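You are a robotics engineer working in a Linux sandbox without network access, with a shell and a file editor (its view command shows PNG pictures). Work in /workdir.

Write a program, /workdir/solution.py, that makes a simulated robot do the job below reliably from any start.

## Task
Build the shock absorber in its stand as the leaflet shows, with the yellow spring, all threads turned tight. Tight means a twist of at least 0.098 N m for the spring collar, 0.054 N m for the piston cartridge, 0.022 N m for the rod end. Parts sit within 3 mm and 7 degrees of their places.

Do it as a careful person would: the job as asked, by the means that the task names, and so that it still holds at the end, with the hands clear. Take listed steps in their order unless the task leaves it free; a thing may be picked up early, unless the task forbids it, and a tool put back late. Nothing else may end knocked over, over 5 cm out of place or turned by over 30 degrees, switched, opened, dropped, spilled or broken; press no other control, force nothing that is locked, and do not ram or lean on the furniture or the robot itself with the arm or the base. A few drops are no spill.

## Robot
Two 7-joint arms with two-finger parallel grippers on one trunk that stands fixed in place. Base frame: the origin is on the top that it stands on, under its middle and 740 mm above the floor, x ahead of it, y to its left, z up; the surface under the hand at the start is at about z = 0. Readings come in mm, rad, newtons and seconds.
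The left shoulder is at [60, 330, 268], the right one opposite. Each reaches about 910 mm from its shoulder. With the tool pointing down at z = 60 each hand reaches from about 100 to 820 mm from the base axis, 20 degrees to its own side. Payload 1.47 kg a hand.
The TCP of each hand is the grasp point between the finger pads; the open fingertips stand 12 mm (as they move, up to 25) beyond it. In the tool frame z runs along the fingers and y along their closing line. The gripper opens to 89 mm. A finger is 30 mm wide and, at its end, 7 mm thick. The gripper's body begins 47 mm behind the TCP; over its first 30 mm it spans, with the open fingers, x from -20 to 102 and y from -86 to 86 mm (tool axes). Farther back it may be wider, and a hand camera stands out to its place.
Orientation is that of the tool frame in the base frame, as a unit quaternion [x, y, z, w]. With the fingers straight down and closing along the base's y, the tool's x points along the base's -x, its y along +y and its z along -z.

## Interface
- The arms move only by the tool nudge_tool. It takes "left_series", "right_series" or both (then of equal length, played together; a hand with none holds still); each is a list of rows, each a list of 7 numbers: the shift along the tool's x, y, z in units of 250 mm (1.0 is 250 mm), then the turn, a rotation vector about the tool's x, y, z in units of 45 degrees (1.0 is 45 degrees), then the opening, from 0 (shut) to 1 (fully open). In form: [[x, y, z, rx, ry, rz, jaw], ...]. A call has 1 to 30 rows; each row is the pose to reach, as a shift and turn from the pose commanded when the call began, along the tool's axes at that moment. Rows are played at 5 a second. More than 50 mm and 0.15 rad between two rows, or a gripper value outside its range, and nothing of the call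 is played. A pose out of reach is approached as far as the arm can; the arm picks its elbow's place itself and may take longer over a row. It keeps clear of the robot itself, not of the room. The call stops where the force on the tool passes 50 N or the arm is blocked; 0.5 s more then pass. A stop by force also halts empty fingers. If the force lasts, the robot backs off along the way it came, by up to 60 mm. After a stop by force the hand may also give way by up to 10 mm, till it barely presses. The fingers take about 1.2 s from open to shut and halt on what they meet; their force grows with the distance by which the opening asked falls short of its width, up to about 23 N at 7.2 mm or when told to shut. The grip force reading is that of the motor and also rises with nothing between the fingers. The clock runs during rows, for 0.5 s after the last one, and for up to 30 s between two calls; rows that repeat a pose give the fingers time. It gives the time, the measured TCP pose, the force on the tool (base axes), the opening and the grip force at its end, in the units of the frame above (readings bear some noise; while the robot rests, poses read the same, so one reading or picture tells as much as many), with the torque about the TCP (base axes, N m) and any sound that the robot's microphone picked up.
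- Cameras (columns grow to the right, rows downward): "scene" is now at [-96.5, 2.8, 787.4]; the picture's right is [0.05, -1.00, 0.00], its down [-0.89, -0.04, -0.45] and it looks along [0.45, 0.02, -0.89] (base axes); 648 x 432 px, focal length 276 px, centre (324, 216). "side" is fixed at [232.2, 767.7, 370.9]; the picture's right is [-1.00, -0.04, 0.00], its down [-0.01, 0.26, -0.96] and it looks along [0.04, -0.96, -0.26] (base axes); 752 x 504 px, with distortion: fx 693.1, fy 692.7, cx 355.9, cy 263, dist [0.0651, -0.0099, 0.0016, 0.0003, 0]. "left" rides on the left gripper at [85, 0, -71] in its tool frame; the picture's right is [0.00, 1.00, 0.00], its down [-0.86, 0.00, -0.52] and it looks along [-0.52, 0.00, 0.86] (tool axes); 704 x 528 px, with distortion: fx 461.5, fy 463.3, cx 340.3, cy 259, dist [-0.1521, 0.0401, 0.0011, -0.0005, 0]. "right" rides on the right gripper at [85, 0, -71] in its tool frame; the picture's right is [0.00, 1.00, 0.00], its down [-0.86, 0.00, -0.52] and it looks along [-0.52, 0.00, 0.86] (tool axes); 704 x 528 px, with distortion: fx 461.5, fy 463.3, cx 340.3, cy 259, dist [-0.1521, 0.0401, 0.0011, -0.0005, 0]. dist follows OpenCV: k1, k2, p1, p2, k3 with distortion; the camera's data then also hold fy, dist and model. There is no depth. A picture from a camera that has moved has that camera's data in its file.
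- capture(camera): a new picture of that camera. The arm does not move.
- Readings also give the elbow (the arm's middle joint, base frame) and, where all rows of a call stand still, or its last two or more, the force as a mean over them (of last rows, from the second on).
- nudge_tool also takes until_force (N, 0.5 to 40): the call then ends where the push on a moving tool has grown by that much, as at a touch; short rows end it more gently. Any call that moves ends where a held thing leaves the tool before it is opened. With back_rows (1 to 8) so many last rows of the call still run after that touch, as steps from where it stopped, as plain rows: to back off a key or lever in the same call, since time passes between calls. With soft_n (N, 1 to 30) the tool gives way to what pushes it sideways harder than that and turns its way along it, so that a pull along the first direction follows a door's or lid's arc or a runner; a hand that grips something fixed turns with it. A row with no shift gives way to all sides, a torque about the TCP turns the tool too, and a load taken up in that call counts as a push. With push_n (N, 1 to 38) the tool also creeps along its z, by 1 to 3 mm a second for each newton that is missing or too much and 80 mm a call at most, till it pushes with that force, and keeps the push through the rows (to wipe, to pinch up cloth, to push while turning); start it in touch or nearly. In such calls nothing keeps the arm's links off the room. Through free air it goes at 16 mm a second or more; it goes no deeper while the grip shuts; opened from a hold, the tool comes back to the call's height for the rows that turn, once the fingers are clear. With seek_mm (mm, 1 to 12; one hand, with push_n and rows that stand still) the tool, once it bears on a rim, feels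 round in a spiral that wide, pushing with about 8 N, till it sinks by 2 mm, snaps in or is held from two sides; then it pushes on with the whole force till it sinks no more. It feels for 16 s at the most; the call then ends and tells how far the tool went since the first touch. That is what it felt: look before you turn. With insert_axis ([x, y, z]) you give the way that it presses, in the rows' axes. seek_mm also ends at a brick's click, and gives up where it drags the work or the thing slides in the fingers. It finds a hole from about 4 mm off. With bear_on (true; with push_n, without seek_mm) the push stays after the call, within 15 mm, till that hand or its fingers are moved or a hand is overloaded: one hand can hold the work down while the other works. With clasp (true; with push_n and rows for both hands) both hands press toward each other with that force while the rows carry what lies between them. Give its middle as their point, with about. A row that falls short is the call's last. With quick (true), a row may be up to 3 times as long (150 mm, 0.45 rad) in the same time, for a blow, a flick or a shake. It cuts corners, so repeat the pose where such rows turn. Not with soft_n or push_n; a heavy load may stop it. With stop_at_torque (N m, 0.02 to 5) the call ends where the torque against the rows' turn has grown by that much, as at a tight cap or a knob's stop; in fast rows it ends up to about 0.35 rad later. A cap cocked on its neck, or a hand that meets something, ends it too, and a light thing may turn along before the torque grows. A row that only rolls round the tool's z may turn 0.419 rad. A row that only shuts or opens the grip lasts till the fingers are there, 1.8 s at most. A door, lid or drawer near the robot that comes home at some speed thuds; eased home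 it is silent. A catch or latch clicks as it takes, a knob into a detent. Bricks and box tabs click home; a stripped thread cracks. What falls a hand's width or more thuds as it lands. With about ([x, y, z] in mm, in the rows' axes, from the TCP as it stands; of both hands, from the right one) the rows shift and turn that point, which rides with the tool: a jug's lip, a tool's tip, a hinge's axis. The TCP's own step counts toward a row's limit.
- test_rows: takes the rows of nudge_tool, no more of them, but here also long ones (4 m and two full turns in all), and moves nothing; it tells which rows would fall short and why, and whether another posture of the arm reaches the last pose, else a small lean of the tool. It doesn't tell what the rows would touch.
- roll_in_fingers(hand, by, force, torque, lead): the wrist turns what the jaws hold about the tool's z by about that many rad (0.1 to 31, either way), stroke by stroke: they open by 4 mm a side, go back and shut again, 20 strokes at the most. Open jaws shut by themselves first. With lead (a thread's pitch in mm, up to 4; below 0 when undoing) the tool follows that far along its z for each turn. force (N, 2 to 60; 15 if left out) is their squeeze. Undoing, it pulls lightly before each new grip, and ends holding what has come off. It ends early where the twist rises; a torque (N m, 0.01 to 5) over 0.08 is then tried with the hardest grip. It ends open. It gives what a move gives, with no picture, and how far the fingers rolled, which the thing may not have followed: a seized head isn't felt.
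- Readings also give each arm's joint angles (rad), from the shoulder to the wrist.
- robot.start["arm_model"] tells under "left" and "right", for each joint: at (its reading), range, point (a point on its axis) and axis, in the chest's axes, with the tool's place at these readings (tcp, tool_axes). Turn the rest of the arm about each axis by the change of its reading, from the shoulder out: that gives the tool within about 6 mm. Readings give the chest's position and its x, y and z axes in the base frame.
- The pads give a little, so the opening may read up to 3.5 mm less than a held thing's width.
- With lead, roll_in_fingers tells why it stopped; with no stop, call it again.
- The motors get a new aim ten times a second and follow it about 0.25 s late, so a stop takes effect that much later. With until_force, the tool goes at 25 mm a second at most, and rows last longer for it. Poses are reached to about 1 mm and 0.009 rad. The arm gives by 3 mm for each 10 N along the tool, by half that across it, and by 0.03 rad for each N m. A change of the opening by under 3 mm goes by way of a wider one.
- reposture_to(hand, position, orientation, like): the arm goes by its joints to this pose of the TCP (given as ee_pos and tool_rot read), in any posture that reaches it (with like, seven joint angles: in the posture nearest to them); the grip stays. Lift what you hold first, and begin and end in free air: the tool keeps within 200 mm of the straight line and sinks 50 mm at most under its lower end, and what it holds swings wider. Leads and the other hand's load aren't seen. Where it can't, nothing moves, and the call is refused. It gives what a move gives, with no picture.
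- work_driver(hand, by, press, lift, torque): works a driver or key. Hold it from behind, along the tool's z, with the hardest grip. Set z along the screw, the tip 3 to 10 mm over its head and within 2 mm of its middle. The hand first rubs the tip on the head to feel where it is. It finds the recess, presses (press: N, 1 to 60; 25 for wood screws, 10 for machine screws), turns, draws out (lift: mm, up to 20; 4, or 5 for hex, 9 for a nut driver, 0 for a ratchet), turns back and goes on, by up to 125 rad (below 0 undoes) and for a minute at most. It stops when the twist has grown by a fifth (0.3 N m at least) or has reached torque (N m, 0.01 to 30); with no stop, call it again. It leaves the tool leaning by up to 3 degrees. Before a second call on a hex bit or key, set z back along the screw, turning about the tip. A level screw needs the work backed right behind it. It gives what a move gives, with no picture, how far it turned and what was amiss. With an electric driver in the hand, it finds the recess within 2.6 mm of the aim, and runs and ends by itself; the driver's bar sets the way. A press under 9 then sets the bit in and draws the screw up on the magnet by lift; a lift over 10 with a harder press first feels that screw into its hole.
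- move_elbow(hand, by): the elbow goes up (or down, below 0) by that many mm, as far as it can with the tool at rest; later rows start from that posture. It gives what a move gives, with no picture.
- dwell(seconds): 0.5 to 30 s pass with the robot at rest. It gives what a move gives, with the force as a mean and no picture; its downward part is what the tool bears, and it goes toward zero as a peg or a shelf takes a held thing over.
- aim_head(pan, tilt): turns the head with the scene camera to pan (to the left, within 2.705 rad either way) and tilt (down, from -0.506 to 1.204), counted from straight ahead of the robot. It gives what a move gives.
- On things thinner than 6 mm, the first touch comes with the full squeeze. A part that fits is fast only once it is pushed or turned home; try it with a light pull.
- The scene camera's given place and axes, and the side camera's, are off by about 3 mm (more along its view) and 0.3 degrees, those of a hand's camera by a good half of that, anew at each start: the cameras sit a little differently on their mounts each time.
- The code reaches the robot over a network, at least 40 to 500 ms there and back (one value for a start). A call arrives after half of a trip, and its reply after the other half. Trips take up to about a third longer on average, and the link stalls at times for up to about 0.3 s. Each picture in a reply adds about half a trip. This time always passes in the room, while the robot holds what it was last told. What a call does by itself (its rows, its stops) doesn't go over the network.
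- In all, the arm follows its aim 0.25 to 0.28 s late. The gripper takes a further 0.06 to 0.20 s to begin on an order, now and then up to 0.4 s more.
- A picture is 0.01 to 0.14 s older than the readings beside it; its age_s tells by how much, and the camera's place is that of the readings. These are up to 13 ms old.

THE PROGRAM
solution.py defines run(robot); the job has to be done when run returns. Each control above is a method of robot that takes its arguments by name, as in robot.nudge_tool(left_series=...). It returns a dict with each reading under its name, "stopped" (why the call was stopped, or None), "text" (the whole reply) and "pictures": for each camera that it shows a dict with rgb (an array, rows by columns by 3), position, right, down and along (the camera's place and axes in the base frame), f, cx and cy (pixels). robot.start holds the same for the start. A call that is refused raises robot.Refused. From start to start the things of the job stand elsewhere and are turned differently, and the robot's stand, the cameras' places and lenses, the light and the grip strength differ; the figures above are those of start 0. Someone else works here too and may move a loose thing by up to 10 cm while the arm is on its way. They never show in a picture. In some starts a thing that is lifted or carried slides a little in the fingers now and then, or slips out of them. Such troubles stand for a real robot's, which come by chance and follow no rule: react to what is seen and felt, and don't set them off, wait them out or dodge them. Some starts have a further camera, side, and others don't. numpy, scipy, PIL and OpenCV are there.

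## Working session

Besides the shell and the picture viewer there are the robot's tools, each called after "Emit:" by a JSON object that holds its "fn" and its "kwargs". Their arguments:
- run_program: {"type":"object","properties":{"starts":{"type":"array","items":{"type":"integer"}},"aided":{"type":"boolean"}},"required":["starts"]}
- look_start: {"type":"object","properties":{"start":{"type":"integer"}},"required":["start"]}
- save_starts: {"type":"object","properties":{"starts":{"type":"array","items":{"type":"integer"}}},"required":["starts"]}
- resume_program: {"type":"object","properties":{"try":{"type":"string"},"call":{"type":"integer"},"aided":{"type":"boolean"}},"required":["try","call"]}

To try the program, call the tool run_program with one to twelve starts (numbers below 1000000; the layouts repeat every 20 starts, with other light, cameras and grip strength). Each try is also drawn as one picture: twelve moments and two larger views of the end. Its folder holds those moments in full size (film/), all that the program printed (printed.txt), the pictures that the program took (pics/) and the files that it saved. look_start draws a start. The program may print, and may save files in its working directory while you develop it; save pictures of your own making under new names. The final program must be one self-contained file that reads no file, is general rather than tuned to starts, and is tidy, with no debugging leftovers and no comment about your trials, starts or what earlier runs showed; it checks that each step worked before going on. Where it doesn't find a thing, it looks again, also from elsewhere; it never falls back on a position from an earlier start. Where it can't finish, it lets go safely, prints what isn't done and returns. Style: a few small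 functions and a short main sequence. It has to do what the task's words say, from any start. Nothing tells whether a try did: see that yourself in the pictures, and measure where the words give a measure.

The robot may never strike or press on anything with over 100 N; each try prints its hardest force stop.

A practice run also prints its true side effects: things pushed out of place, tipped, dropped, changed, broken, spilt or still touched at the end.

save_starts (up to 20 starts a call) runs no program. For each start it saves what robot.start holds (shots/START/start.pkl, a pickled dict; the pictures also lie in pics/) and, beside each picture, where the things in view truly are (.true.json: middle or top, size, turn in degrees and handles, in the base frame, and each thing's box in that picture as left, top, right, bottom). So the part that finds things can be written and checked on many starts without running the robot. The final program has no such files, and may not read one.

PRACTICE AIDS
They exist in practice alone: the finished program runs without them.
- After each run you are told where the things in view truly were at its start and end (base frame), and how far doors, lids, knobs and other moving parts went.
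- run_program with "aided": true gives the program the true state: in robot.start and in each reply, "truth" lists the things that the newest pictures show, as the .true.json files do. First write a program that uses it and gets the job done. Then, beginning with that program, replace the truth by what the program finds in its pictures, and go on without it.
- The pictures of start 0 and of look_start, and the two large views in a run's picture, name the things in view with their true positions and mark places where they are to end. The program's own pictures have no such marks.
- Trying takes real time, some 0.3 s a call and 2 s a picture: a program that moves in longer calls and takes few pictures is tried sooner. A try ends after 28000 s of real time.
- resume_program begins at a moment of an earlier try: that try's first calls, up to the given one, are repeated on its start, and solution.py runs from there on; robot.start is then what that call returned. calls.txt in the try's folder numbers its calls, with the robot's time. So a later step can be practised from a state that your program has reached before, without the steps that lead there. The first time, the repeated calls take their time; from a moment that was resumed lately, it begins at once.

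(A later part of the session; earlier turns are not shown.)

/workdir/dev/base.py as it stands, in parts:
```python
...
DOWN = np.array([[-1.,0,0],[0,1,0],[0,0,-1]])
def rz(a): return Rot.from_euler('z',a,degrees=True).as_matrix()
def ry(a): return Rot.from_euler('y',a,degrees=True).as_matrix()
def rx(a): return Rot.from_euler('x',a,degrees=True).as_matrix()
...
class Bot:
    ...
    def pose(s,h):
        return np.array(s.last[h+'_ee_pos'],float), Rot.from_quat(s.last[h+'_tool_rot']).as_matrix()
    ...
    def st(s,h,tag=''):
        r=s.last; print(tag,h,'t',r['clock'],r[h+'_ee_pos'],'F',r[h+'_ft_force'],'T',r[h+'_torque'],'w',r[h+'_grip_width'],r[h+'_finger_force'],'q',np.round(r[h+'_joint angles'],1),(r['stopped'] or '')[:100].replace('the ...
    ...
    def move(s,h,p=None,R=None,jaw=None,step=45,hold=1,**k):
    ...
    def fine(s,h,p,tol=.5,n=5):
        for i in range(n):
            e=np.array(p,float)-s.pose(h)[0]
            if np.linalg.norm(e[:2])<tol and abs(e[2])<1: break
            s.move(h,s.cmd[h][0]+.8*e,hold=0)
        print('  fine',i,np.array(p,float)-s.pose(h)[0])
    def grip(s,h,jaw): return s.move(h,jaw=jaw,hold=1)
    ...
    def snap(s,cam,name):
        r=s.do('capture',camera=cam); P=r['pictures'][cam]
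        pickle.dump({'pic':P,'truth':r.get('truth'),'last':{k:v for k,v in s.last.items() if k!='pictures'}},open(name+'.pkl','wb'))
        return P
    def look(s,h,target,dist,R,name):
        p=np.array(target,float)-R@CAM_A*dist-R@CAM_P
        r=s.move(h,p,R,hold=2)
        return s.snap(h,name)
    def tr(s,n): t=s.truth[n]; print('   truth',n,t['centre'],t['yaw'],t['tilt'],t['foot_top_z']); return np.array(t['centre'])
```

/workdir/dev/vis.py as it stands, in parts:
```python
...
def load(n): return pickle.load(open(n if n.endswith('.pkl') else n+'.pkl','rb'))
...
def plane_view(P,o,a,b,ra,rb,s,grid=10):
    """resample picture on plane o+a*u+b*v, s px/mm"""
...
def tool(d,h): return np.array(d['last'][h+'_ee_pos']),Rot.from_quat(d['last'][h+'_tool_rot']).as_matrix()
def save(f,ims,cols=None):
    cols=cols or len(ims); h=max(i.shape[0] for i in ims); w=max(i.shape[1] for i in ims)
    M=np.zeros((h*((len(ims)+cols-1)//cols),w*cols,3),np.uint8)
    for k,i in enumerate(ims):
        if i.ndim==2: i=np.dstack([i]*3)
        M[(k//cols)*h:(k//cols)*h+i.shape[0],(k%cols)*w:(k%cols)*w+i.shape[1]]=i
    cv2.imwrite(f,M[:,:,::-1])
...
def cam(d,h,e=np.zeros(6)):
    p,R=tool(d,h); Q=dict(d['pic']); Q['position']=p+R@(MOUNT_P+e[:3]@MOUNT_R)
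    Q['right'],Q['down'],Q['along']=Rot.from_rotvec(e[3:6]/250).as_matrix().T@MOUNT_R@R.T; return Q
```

```bash
cd /workdir/runs; cd $(ls | tail -1); head -12 printed.txt | cut -c1-250; tail -1 calls.txt
```

```text
   truth shock stand [239.0, 16.0, 21.0] -90.0 0 [9.0, 32.0]
down right t 60.3 [239.5, 15.5, 96.2] F [-1.4, 0.2, -0.4] T [0.0, 0.05, 0.04] w 18.6 25.2 q [ 0.5 -0.1  0.6  2.5  0.   0.7 -0.5]  
  fine 4 [0.8 0.7 0.2]
down right t 66.8 [239.5, 15.8, 85.0] F [0.1, 2.0, 0.6] T [0.02, -0.01, -0.02] w 18.6 24.8 q [ 0.5 -0.   0.6  2.5  0.   0.6 -0.5] stopped in row 6 (right hand): the force on the tool changed by as much as was asked; the commanded  
   truth shock body [239.0, 16.0, 51.0] 90.0 1 [13.0, 89.0]
open right t 68.6 [239.6, 15.9, 85.0] F [0.5, -0.1, 0.5] T [0.03, 0.0, 0.0] w 39.7 0.0 q [ 0.5 -0.   0.6  2.5  0.   0.6 -0.5]  
   truth shock body [239.0, 17.0, 51.0] 90.0 3 [12.0, 90.0]
side right t 74.0 [231.9, 16.1, 104.9] F [-0.5, -0.8, 1.1] T [0.0, 0.04, -0.03] w 26.8 0.0 q [ 0.5 -0.1  0.6  2.5  0.1  0.7 -0.5]  
   truth shock body [238.0, 17.0, 51.0] 89.0 5 [12.0, 90.0]
   truth shock body [239.0, 18.0, 51.0] 89.0 4 [12.0, 90.0]
side right t 78.7 [245.2, 16.0, 105.0] F [-0.4, 0.9, -0.3] T [0.0, 0.01, -0.04] w 26.8 0.1 q [ 0.5 -0.1  0.6  2.5  0.1  0.7 -0.5]  
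   truth shock body [240.0, 18.0, 51.0] 90.0 4 [12.0, 90.0]
117 153.6 s capture
```

```bash
cd /workdir/runs/007_start7; sed -n 13,30p printed.txt | cut -c1-150; cd /workdir/dev; python3 - <<'E'
from vis import *
ims=[]
for n in ['in','in2','side-7','back-7','side7','back7','sidey-8','backy-8','sidey8','backy8','body_in','collar_on']:
    im=load('../runs/007_start7/'+n)['pic']['rgb'][::-1,::-1]
    ims.append(np.clip(im[40:400,230:490]*1.4,0,255).astype(np.uint8))
save('m.png',ims,6)
E
```

```text
   truth shock body [239.0, 18.0, 51.0] 91.0 4 [12.0, 90.0]
side right t 88.0 [238.9, 8.3, 104.7] F [0.4, -0.6, 0.3] T [0.01, -0.01, -0.04] w 26.5 0.1 q [ 0.6 -0.1  0.5  2.5  0.1  0.7 -2.1]  
   truth shock body [239.0, 14.0, 51.0] 90.0 4 [12.0, 90.0]
   truth shock body [239.0, 14.0, 51.0] 90.0 3 [12.0, 90.0]
side right t 92.7 [238.2, 24.5, 104.3] F [-0.5, 0.4, -0.2] T [-0.03, 0.03, -0.01] w 26.5 0.0 q [ 0.6 -0.   0.5  2.5  0.   0.7 -2.1]  
   truth shock body [239.0, 18.0, 51.0] 92.0 4 [12.0, 90.0]
   truth shock body [239.0, 18.0, 51.0] 91.0 4 [12.0, 90.0]
centre right t 96.5 [239.1, 16.1, 104.0] F [0.7, 0.1, -0.5] T [0.02, 0.0, 0.01] w 19.1 24.9 q [ 0.6 -0.1  0.5  2.5  0.   0.7 -2.1]  
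  fine 4 [ 0.4 -0.2  0. ]
centre right t 106.6 [238.7, 16.2, 105.0] F [-1.8, 0.0, 0.0] T [0.0, -0.01, 0.01] w 19.0 24.9 q [ 0.5 -0.1  0.6  2.5  0.1  0.7 -0.5]  
   truth shock body [239.0, 18.0, 51.0] 91.0 4 [12.0, 90.0]
   truth shock stand [239.0, 16.0, 21.0] -90.0 0 [9.0, 32.0]
   truth spring collar [362.0, 2.0, 13.0] -167.0 0 [9.0, 17.0]
  fine 1 [-0.1  0.2 -0.1]
grip right t 115.3 [362.1, 1.8, 35.3] F [0.1, 0.4, 0.3] T [-0.03, 0.0, 0.02] w 27.8 25.1 q [ 0.4  0.3  0.4  2.3 -0.2  0.6 -0.6]  
  fine 1 [-0.2 -0.1 -0.6]
down right t 122.2 [239.5, 15.8, 114.6] F [0.0, 0.1, 1.2] T [0.05, 0.05, -0.05] w 27.8 24.6 q [ 0.5 -0.1  0.6  2.5  0.1  0.7 -0.5] stopped in row 4 (r
  fine 4 [ 0.5  0.6 -0.5]
```

View /workdir/dev/m.png

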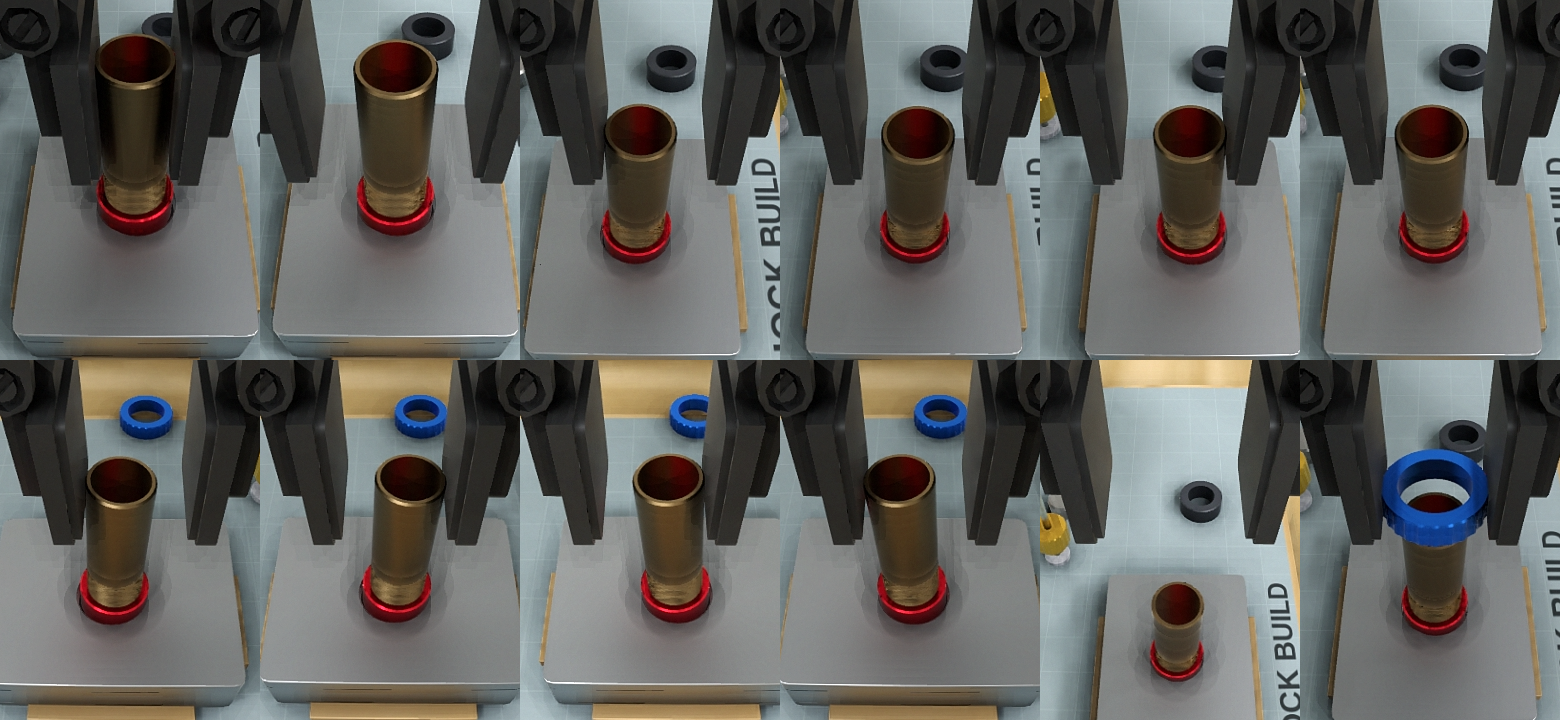

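```bash
cd /workdir
cat dev/base.py > solution.py; cat >> solution.py <<'E'
def run(robot):
    b=Bot(robot); L,Rr='left','right'
    b.snap('scene','sc')
    RH={L:rx(-90)@rz(90)@DOWN,Rr:rx(90)@rz(-90)@DOWN}; H=np.array([380,0,260.]); SG={L:1,Rr:-1}
    park=lambda h: b.move(h,[330,300*SG[h],330],rz(90*SG[h])@DOWN)
    park(L); park(Rr)
    for name,h,dz,yaw in (('piston cartridge',Rr,37,-90),('spring collar',Rr,26.5,-90),('spring cup',Rr,28,-90),('yellow spring',Rr,85,-90),('bump stop',L,27,90),('rod end',L,38,34)):
        o=L if h==Rr else Rr; c=b.tr(name); z0=b.truth[name]['foot_top_z'][0]; n=name.split()[-1]
        R=rz(yaw)@DOWN
        b.move(h,[c[0],c[1],200],R,jaw=.5); b.move(h,[c[0],c[1],z0+dz+10]); b.fine(h,[c[0],c[1],z0+dz]); b.snap(h,n+'_pre')
        b.grip(h,0); b.st(h,'grip'); pp=b.pose(h)[0]
        b.move(h,[c[0],c[1],220]); b.snap(h,n+'_own')
        b.move(h,H+[0,25*SG[h],0],RH[h]); b.st(h,'present')
        b.look(o,H+[0,-SG[h]*(25 if n=='spring' else 3),0],180,ry(31)@DOWN,n+'_side')
        b.move(o,H+[0,200*SG[o],60],rz(90*SG[o])@DOWN)
        b.move(o,H+[0,SG[o]*(90 if n=='spring' else 50),-20],RH[o],jaw=1); b.snap(o,n+'_end')
        b.move(o,H+[0,200*SG[o],60]); park(o)
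        b.move(h,[c[0],c[1],220],R); b.move(h,pp+[0,0,8]); b.move(h,pp,step=3,until_force=3); b.grip(h,.5); b.move(h,[c[0],c[1],220]); 
        b.snap(h,n+'_back'); b.tr(name); park(h)
E
```

```text
(no output)
```

Emit:
{"fn": "run_program", "kwargs": {"starts": [7], "aided": true}}

```text
start 7: the program ran to its end; ended at 263 s after 150 calls; force stops 0; side effects: pressed on wallx- with the arm or base; picture: runs/008_start7/film.png
truly, at the start (base frame, mm): shock body middle [224.0, 126.0, 47.0], turned -90.0 degrees; bump stop middle [346.0, 129.0, 14.0], turned 30.0 degrees; yellow spring middle [106.0, -60.0, 39.0], turned -26.0 degrees; spring cup middle [144.0, 13.0, 6.0], turned -38.0 degrees; spring collar middle [362.0, 2.0, 13.0], turned -167.0 degrees; piston cartridge middle [309.0, -56.0, 43.0], turned 78.0 degrees; rod end middle [332.0, 180.0, 22.0], turned -56.0 degrees; shock leaflet middle [543.0, 24.0, 133.0], turned -79.0 degrees; green spring middle [309.0, -169.0, 48.0], turned -90.0 degrees; shock board middle [269.0, 16.0, 12.0], turned -90.0 degrees; shock stand middle [239.0, 16.0, 21.0], turned -90.0 degrees
truly, at the end (base frame, mm): shock body middle [224.0, 126.0, 47.0], turned -90.0 degrees; bump stop middle [349.0, 132.0, 14.0], turned 29.0 degrees; yellow spring middle [105.0, -60.0, 39.0], turned -26.0 degrees; spring cup middle [147.0, 13.0, 6.0], turned -40.0 degrees; spring collar middle [363.0, 2.0, 13.0], turned -166.0 degrees; piston cartridge middle [308.0, -57.0, 43.0], turned 78.0 degrees; rod end middle [333.0, 179.0, 22.0], turned -56.0 degrees; green spring middle [309.0, -169.0, 48.0], turned -90.0 degrees; shock leaflet middle [543.0, 24.0, 133.0], turned -79.0 degrees; shock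 stand middle [239.0, 16.0, 21.0], turned -90.0 degrees; shock board middle [269.0, 16.0, 12.0], turned -90.0 degrees
7.0]
   truth spring cup [144.0, 13.0, 6.0] -38.0 0 [0.0, 11.0]
  fine 4 [-0.3  0.2 -0.2]
grip right t 103.9 [145.3, 13.1, 28.8] F [0.1, 0.0, 2.1] T [0.02, -0.01, 0.01] w 27.7 25.1 q [-0.6 -0.2  1.9  2.7  0.4  0.4 -0.5]  
present right t 110.0 [284.8, 2.9, 242.3] F [0.2, -0.5, 0.0] T [0.03, -0.01, -0.02] w 27.7 25.2 q [-1.3  1.2  1.9  2.8 -1.   0.4 -0.2] stopped in row 9 (right hand): the arm was blocked (forearm on something outside); the commanded pos {'the right forearm leant on something, up to 75 N': '', 'hardest press of base, trunk or arm so far': '75 N', 'stops so far': 1}
   truth spring cup [147.0, 13.0, 6.0] -40.0 0 [0.0, 11.0]
   truth yellow spring [106.0, -60.0, 39.0] -26.0 0 [0.0, 78.0]
  fine 2 [ 0.3  0.1 -0.9]
grip right t 146.8 [105.8, -60.0, 85.9] F [-0.4, 0.7, 0.0] T [0.01, 0.0, -0.02] w 26.3 25.0 q [-0.9  0.6  2.2  2.9 -0.7  0.8  0.3]  {'hardest press of base, trunk or arm so far': '173 N', 'stops so far': 2}
present right t 151.8 [204.7, -34.5, 231.8] F [-0.5, 0.8, -0.2] T [-0.05, -0.01, 0.01] w 26.3 24.8 q [-1.3  1.3  2.2  2.8 -0.9  0.9  0.1] stopped in row 6 (right hand): the arm was blocked (upper arm on something outside); the commanded p {'the right upper arm leant on something, up to 244 N': '', 'hardest press of base, trunk or arm so far': '241 N', 'stops so far': 3}
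   truth yellow spring [105.0, -60.0, 39.0] -26.0 0 [0.0, 78.0]
   truth bump stop [346.0, 129.0, 14.0] 30.0 0 [9.0, 19.0]
  fine 3 [0.1 0.  0.2]
grip left t 187.4 [346.0, 129.0, 35.8] F [-0.1, 0.4, 0.3] T [-0.03, -0.01, 0.02] w 14.2 24.3 q [ 1.   0.  -0.4  2.7  0.   0.4 -1. ]  {'hardest press of base, trunk or arm so far': '241 N', 'stops so far': 4}
present left t 192.9 [384.5, 27.0, 261.0] F [0.2, -0.4, -0.4] T [-0.01, 0.0, 0.02] w 14.2 24.5 q [ 1.8 -1.5 -1.5  2.7  0.5  0.2 -2. ]  {'hardest press of base, trunk or arm so far': '241 N', 'stops so far': 4}
   truth bump stop [349.0, 132.0, 14.0] 29.0 0 [9.0, 19.0]
   truth rod end [332.0, 180.0, 22.0] -56.0 0 [9.0, 35.0]
  fine 4 [ 0.1  0.5 -0.3]
grip left t 230.7 [331.9, 179.5, 47.3] F [0.5, 0.8, -0.4] T [0.01, -0.02, 0.03] w 14.8 25.0 q [ 1.4 -0.2 -0.9  2.8 -0.4  0.5 -1.8]  {'hardest press of base, trunk or arm so far': '241 N', 'stops so far': 7}
present left t 236.3 [379.8, 20.4, 257.7] F [-0.1, -0.1, -0.7] T [0.03, 0.0, -0.06] w 14.8 24.8 q [ 1.8 -1.5 -1.5  2.7  0.6  0.2 -2. ]  {'hardest press of base, trunk or arm so far': '241 N', 'stops so far': 7}
   truth rod end [333.0, 179.0, 22.0] -56.0 0 [9.0, 35.0]
```

```bash
cd /workdir/runs; cd $(ls | tail -1); grep grip printed.txt | cut -c1-150; cd /workdir/dev; python3 - <<'E'
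from vis import *
ims=[]
for n,h in (('cartridge','right'),('spring','right'),('collar','right'),('cup','right'),('stop','left'),('end','left')):
    o='left' if h=='right' else 'right'
    d=load('../runs/008_start7/'+n+'_side'); p,R=tool(d,h)
    ims.append(plane_view(cam(d,o),p,R[:,2],R[:,1],(-35,40) if n=='cartridge' else (2,90) if n=='spring' else (5,45),(-18,18),12,5))
save('m.png',[ims[0],ims[1],np.hstack(ims[2:4]),np.hstack(ims[4:6])],2)
E
```

```text
grip right t 17.4 [308.9, -56.4, 46.4] F [0.1, 0.1, 0.6] T [-0.04, -0.02, 0.03] w 20.0 25.3 q [ 0.2  0.   0.6  2.6 -0.1  0.5 -0.7]  
grip right t 59.3 [362.5, 1.9, 36.1] F [-0.4, -0.1, 0.4] T [0.0, 0.01, 0.02] w 28.1 25.0 q [ 0.4  0.3  0.4  2.3 -0.2  0.6 -0.6]  
grip right t 103.9 [145.3, 13.1, 28.8] F [0.1, 0.0, 2.1] T [0.02, -0.01, 0.01] w 27.7 25.1 q [-0.6 -0.2  1.9  2.7  0.4  0.4 -0.5]  
grip right t 146.8 [105.8, -60.0, 85.9] F [-0.4, 0.7, 0.0] T [0.01, 0.0, -0.02] w 26.3 25.0 q [-0.9  0.6  2.2  2.9 -0.7  0.8  0.3]  {'hardest press of
grip left t 187.4 [346.0, 129.0, 35.8] F [-0.1, 0.4, 0.3] T [-0.03, -0.01, 0.02] w 14.2 24.3 q [ 1.   0.  -0.4  2.7  0.   0.4 -1. ]  {'hardest press o
grip left t 230.7 [331.9, 179.5, 47.3] F [0.5, 0.8, -0.4] T [0.01, -0.02, 0.03] w 14.8 25.0 q [ 1.4 -0.2 -0.9  2.8 -0.4  0.5 -1.8]  {'hardest press of
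```

View /workdir/dev/m.png

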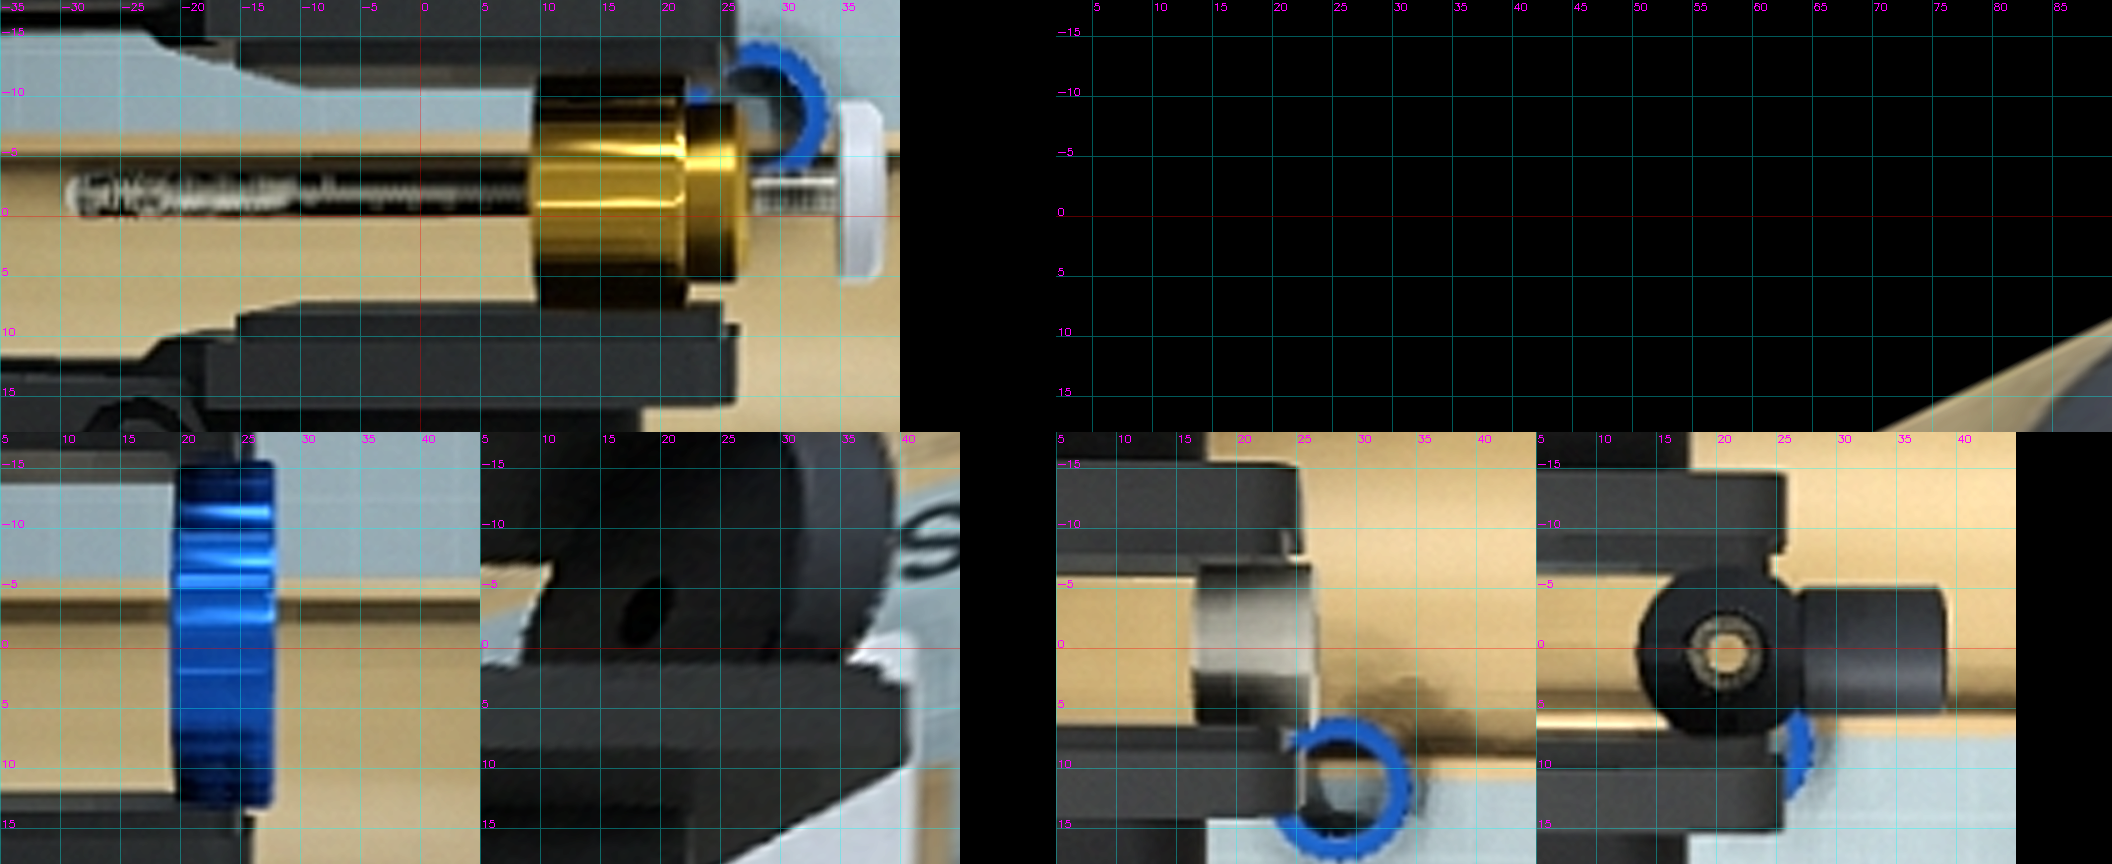

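```bash
cd /workdir
cd dev; python3 - <<'E'
from vis import *
import pickle
ims=[]
for n in ('cartridge_end','collar_end','stop_end','end_end','cartridge_own','cup_own','stop_own','end_own','spring_own','collar_own'):
    im=load('../runs/008_start7/'+n)['pic']['rgb'][::-1,::-1]
    y=30 if 'own' in n else 130
    if n=='cartridge_own': y=0
    ims.append(cv2.resize(np.clip(im[y:y+300,260:470]*1.5,0,255).astype(np.uint8),None,fx=2,fy=2,interpolation=cv2.INTER_CUBIC))
save('m.png',ims,5)
ims=[]
for s in (17,1):
    P=pickle.load(open(f'../shots/{s}/start.pkl','rb'))['pictures']['scene']
    ims.append(plane_view(P,[0,0,0],[0,1,0],[1,0,0],(-900,700),(-200,900),.6,100))
save('m2.png',ims)
E
```

```text
(no output)
```

View /workdir/dev/m.png

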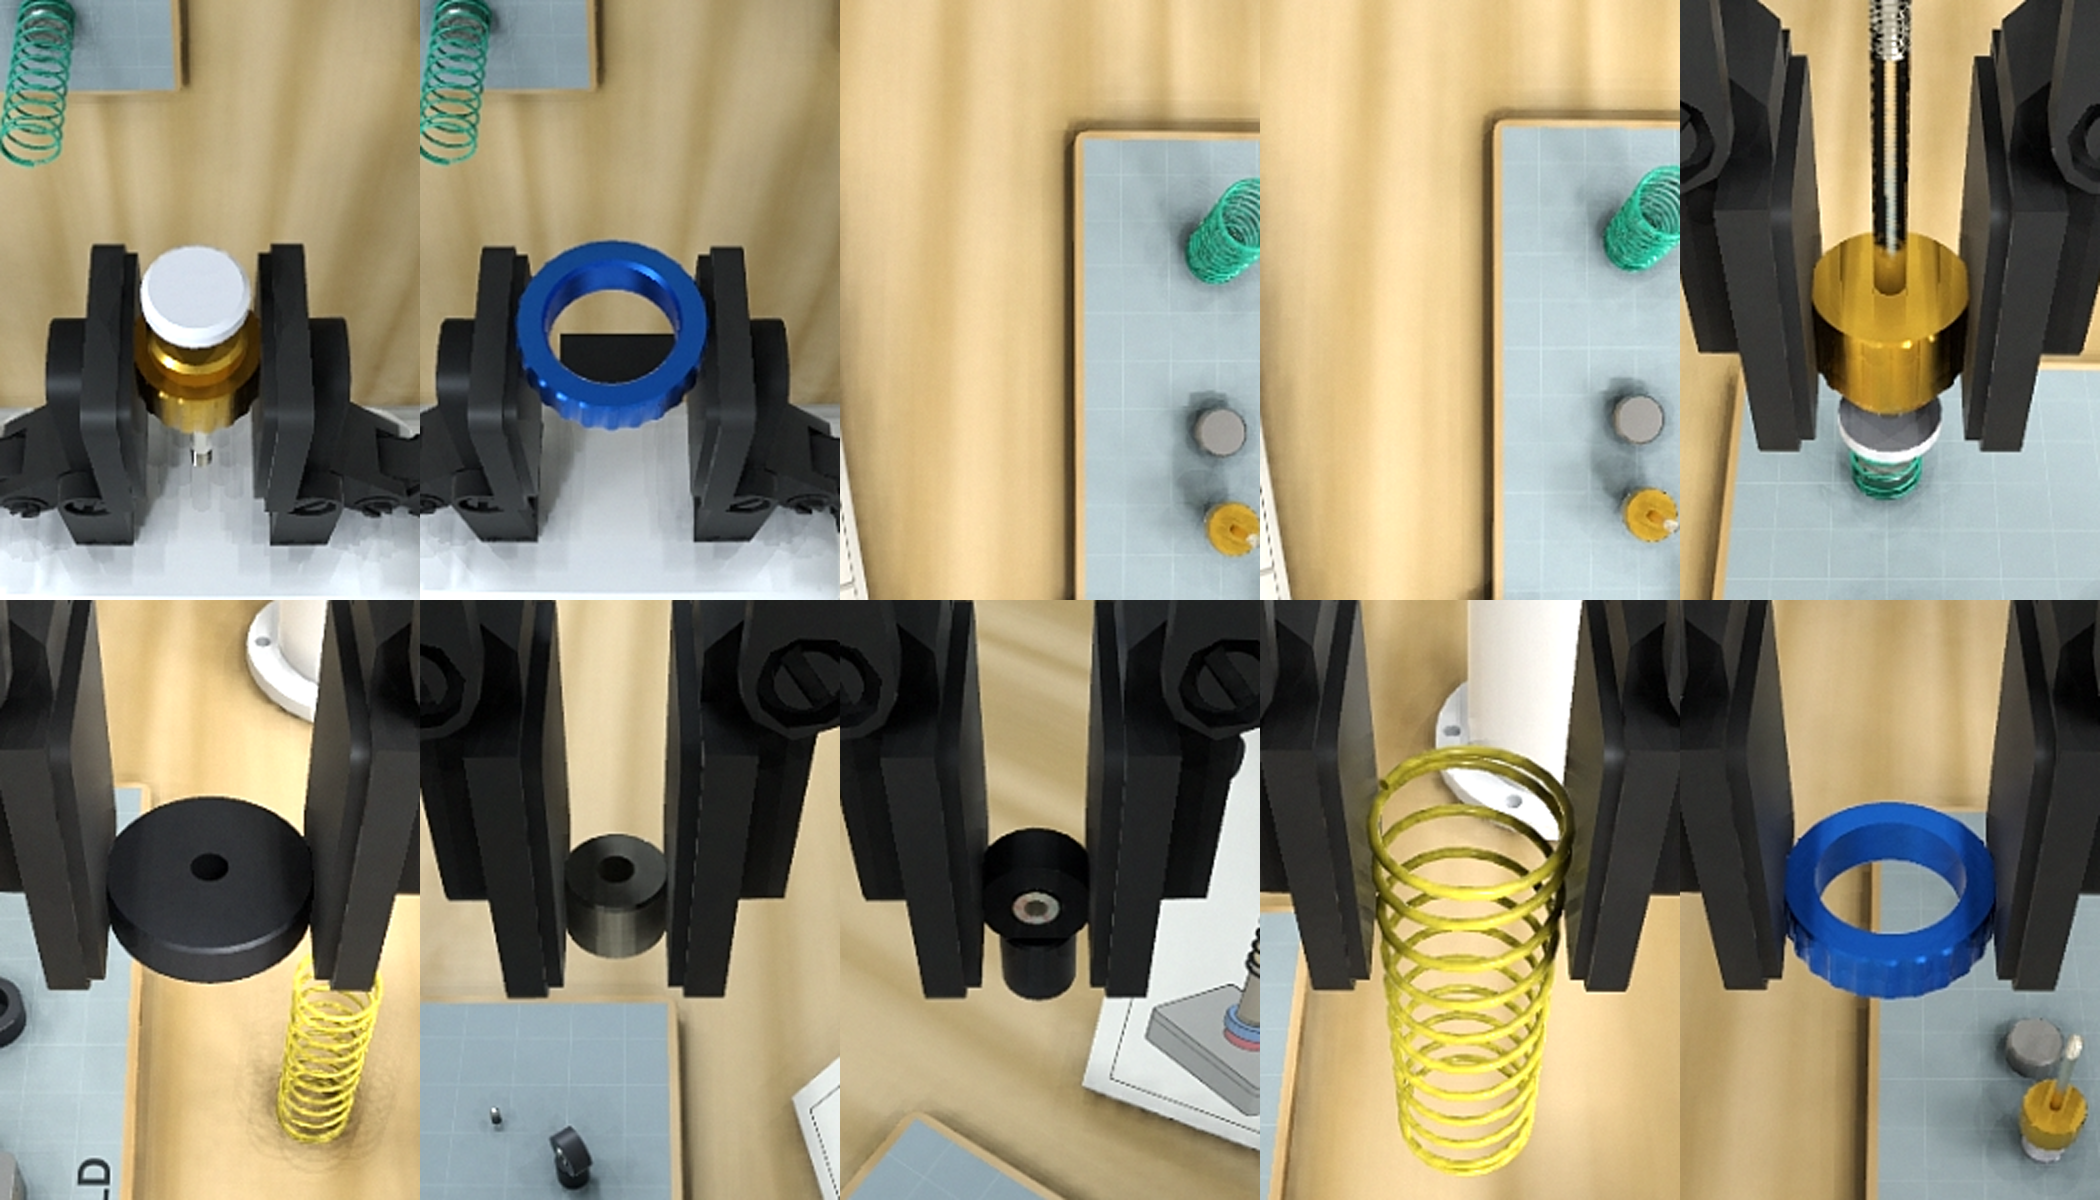

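View /workdir/dev/m2.png

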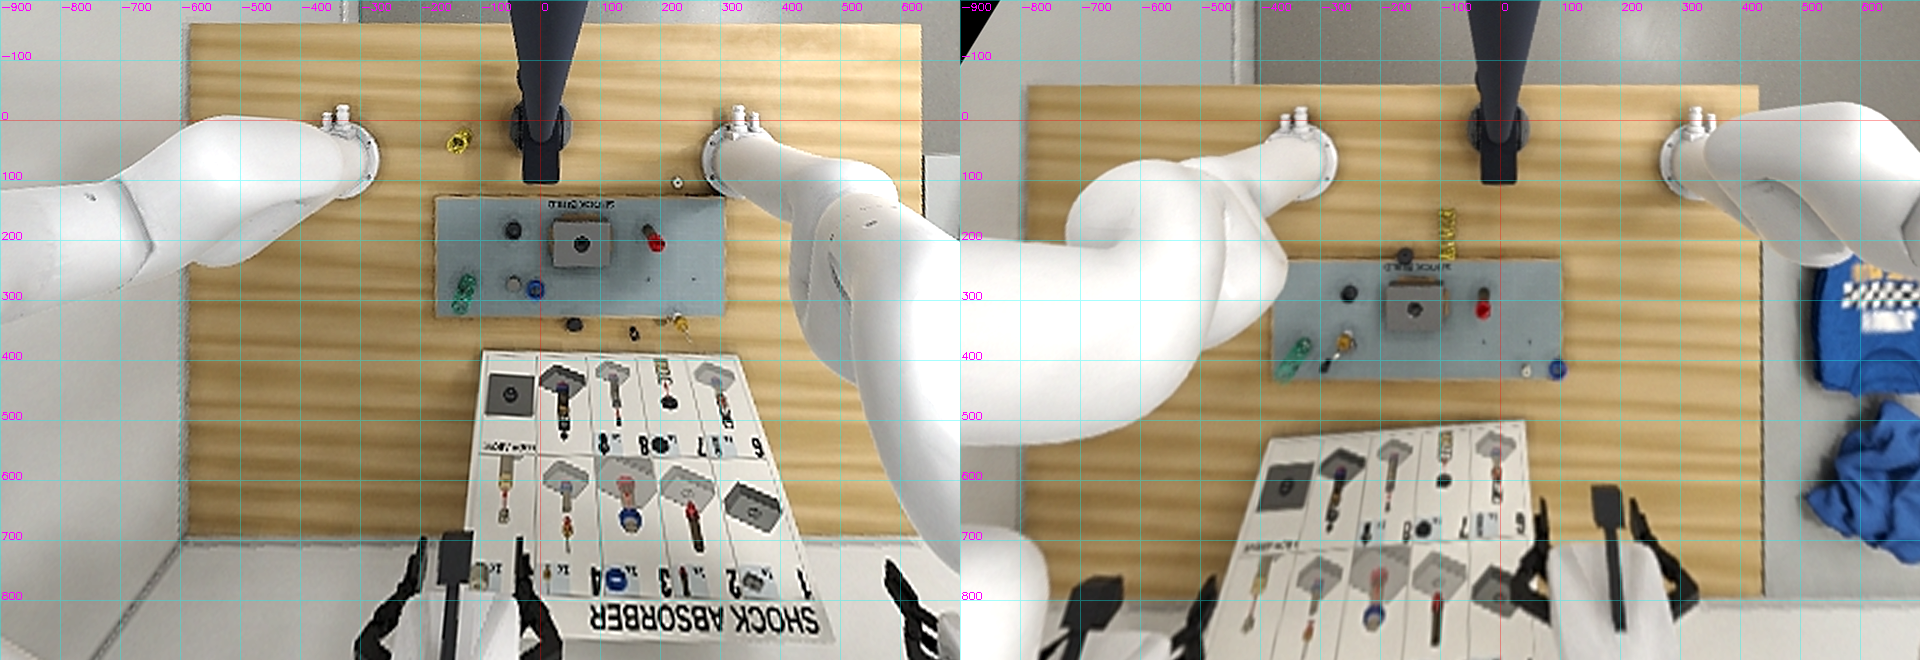

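```bash
cd /workdir
cd dev; python3 - <<'E'
from vis import *
import pickle
P=pickle.load(open(f'../shots/0/start.pkl','rb'))['pictures']['side']
a=plane_view(P,[0,0,0],[1,0,0],[0,0,-1],(-110,140),(-460,20),1.5,20)
b=plane_view(P,[0,-146,0],[1,0,0],[0,0,-1],(460,750),(-300,20),1.5,20)
d=load('../runs/003_start0/g_side'); P=cam(d,'left')
c=plane_view(P,[60,-330,0],[1,0,0],[0,0,-1],(-130,150),(-460,20),1.5,20)
d=load('../runs/005_start7/body_own'); P=cam(d,'left')
P=pickle.load(open(f'../shots/17/start.pkl','rb'))['pictures']['scene']
e=plane_view(P,[0,0,125],[0,1,0],[1,0,0],(-100,100),(-100,150),2.5,20)
save('m.png',[a,b,c,e])
E
```

```text
(no output)
```

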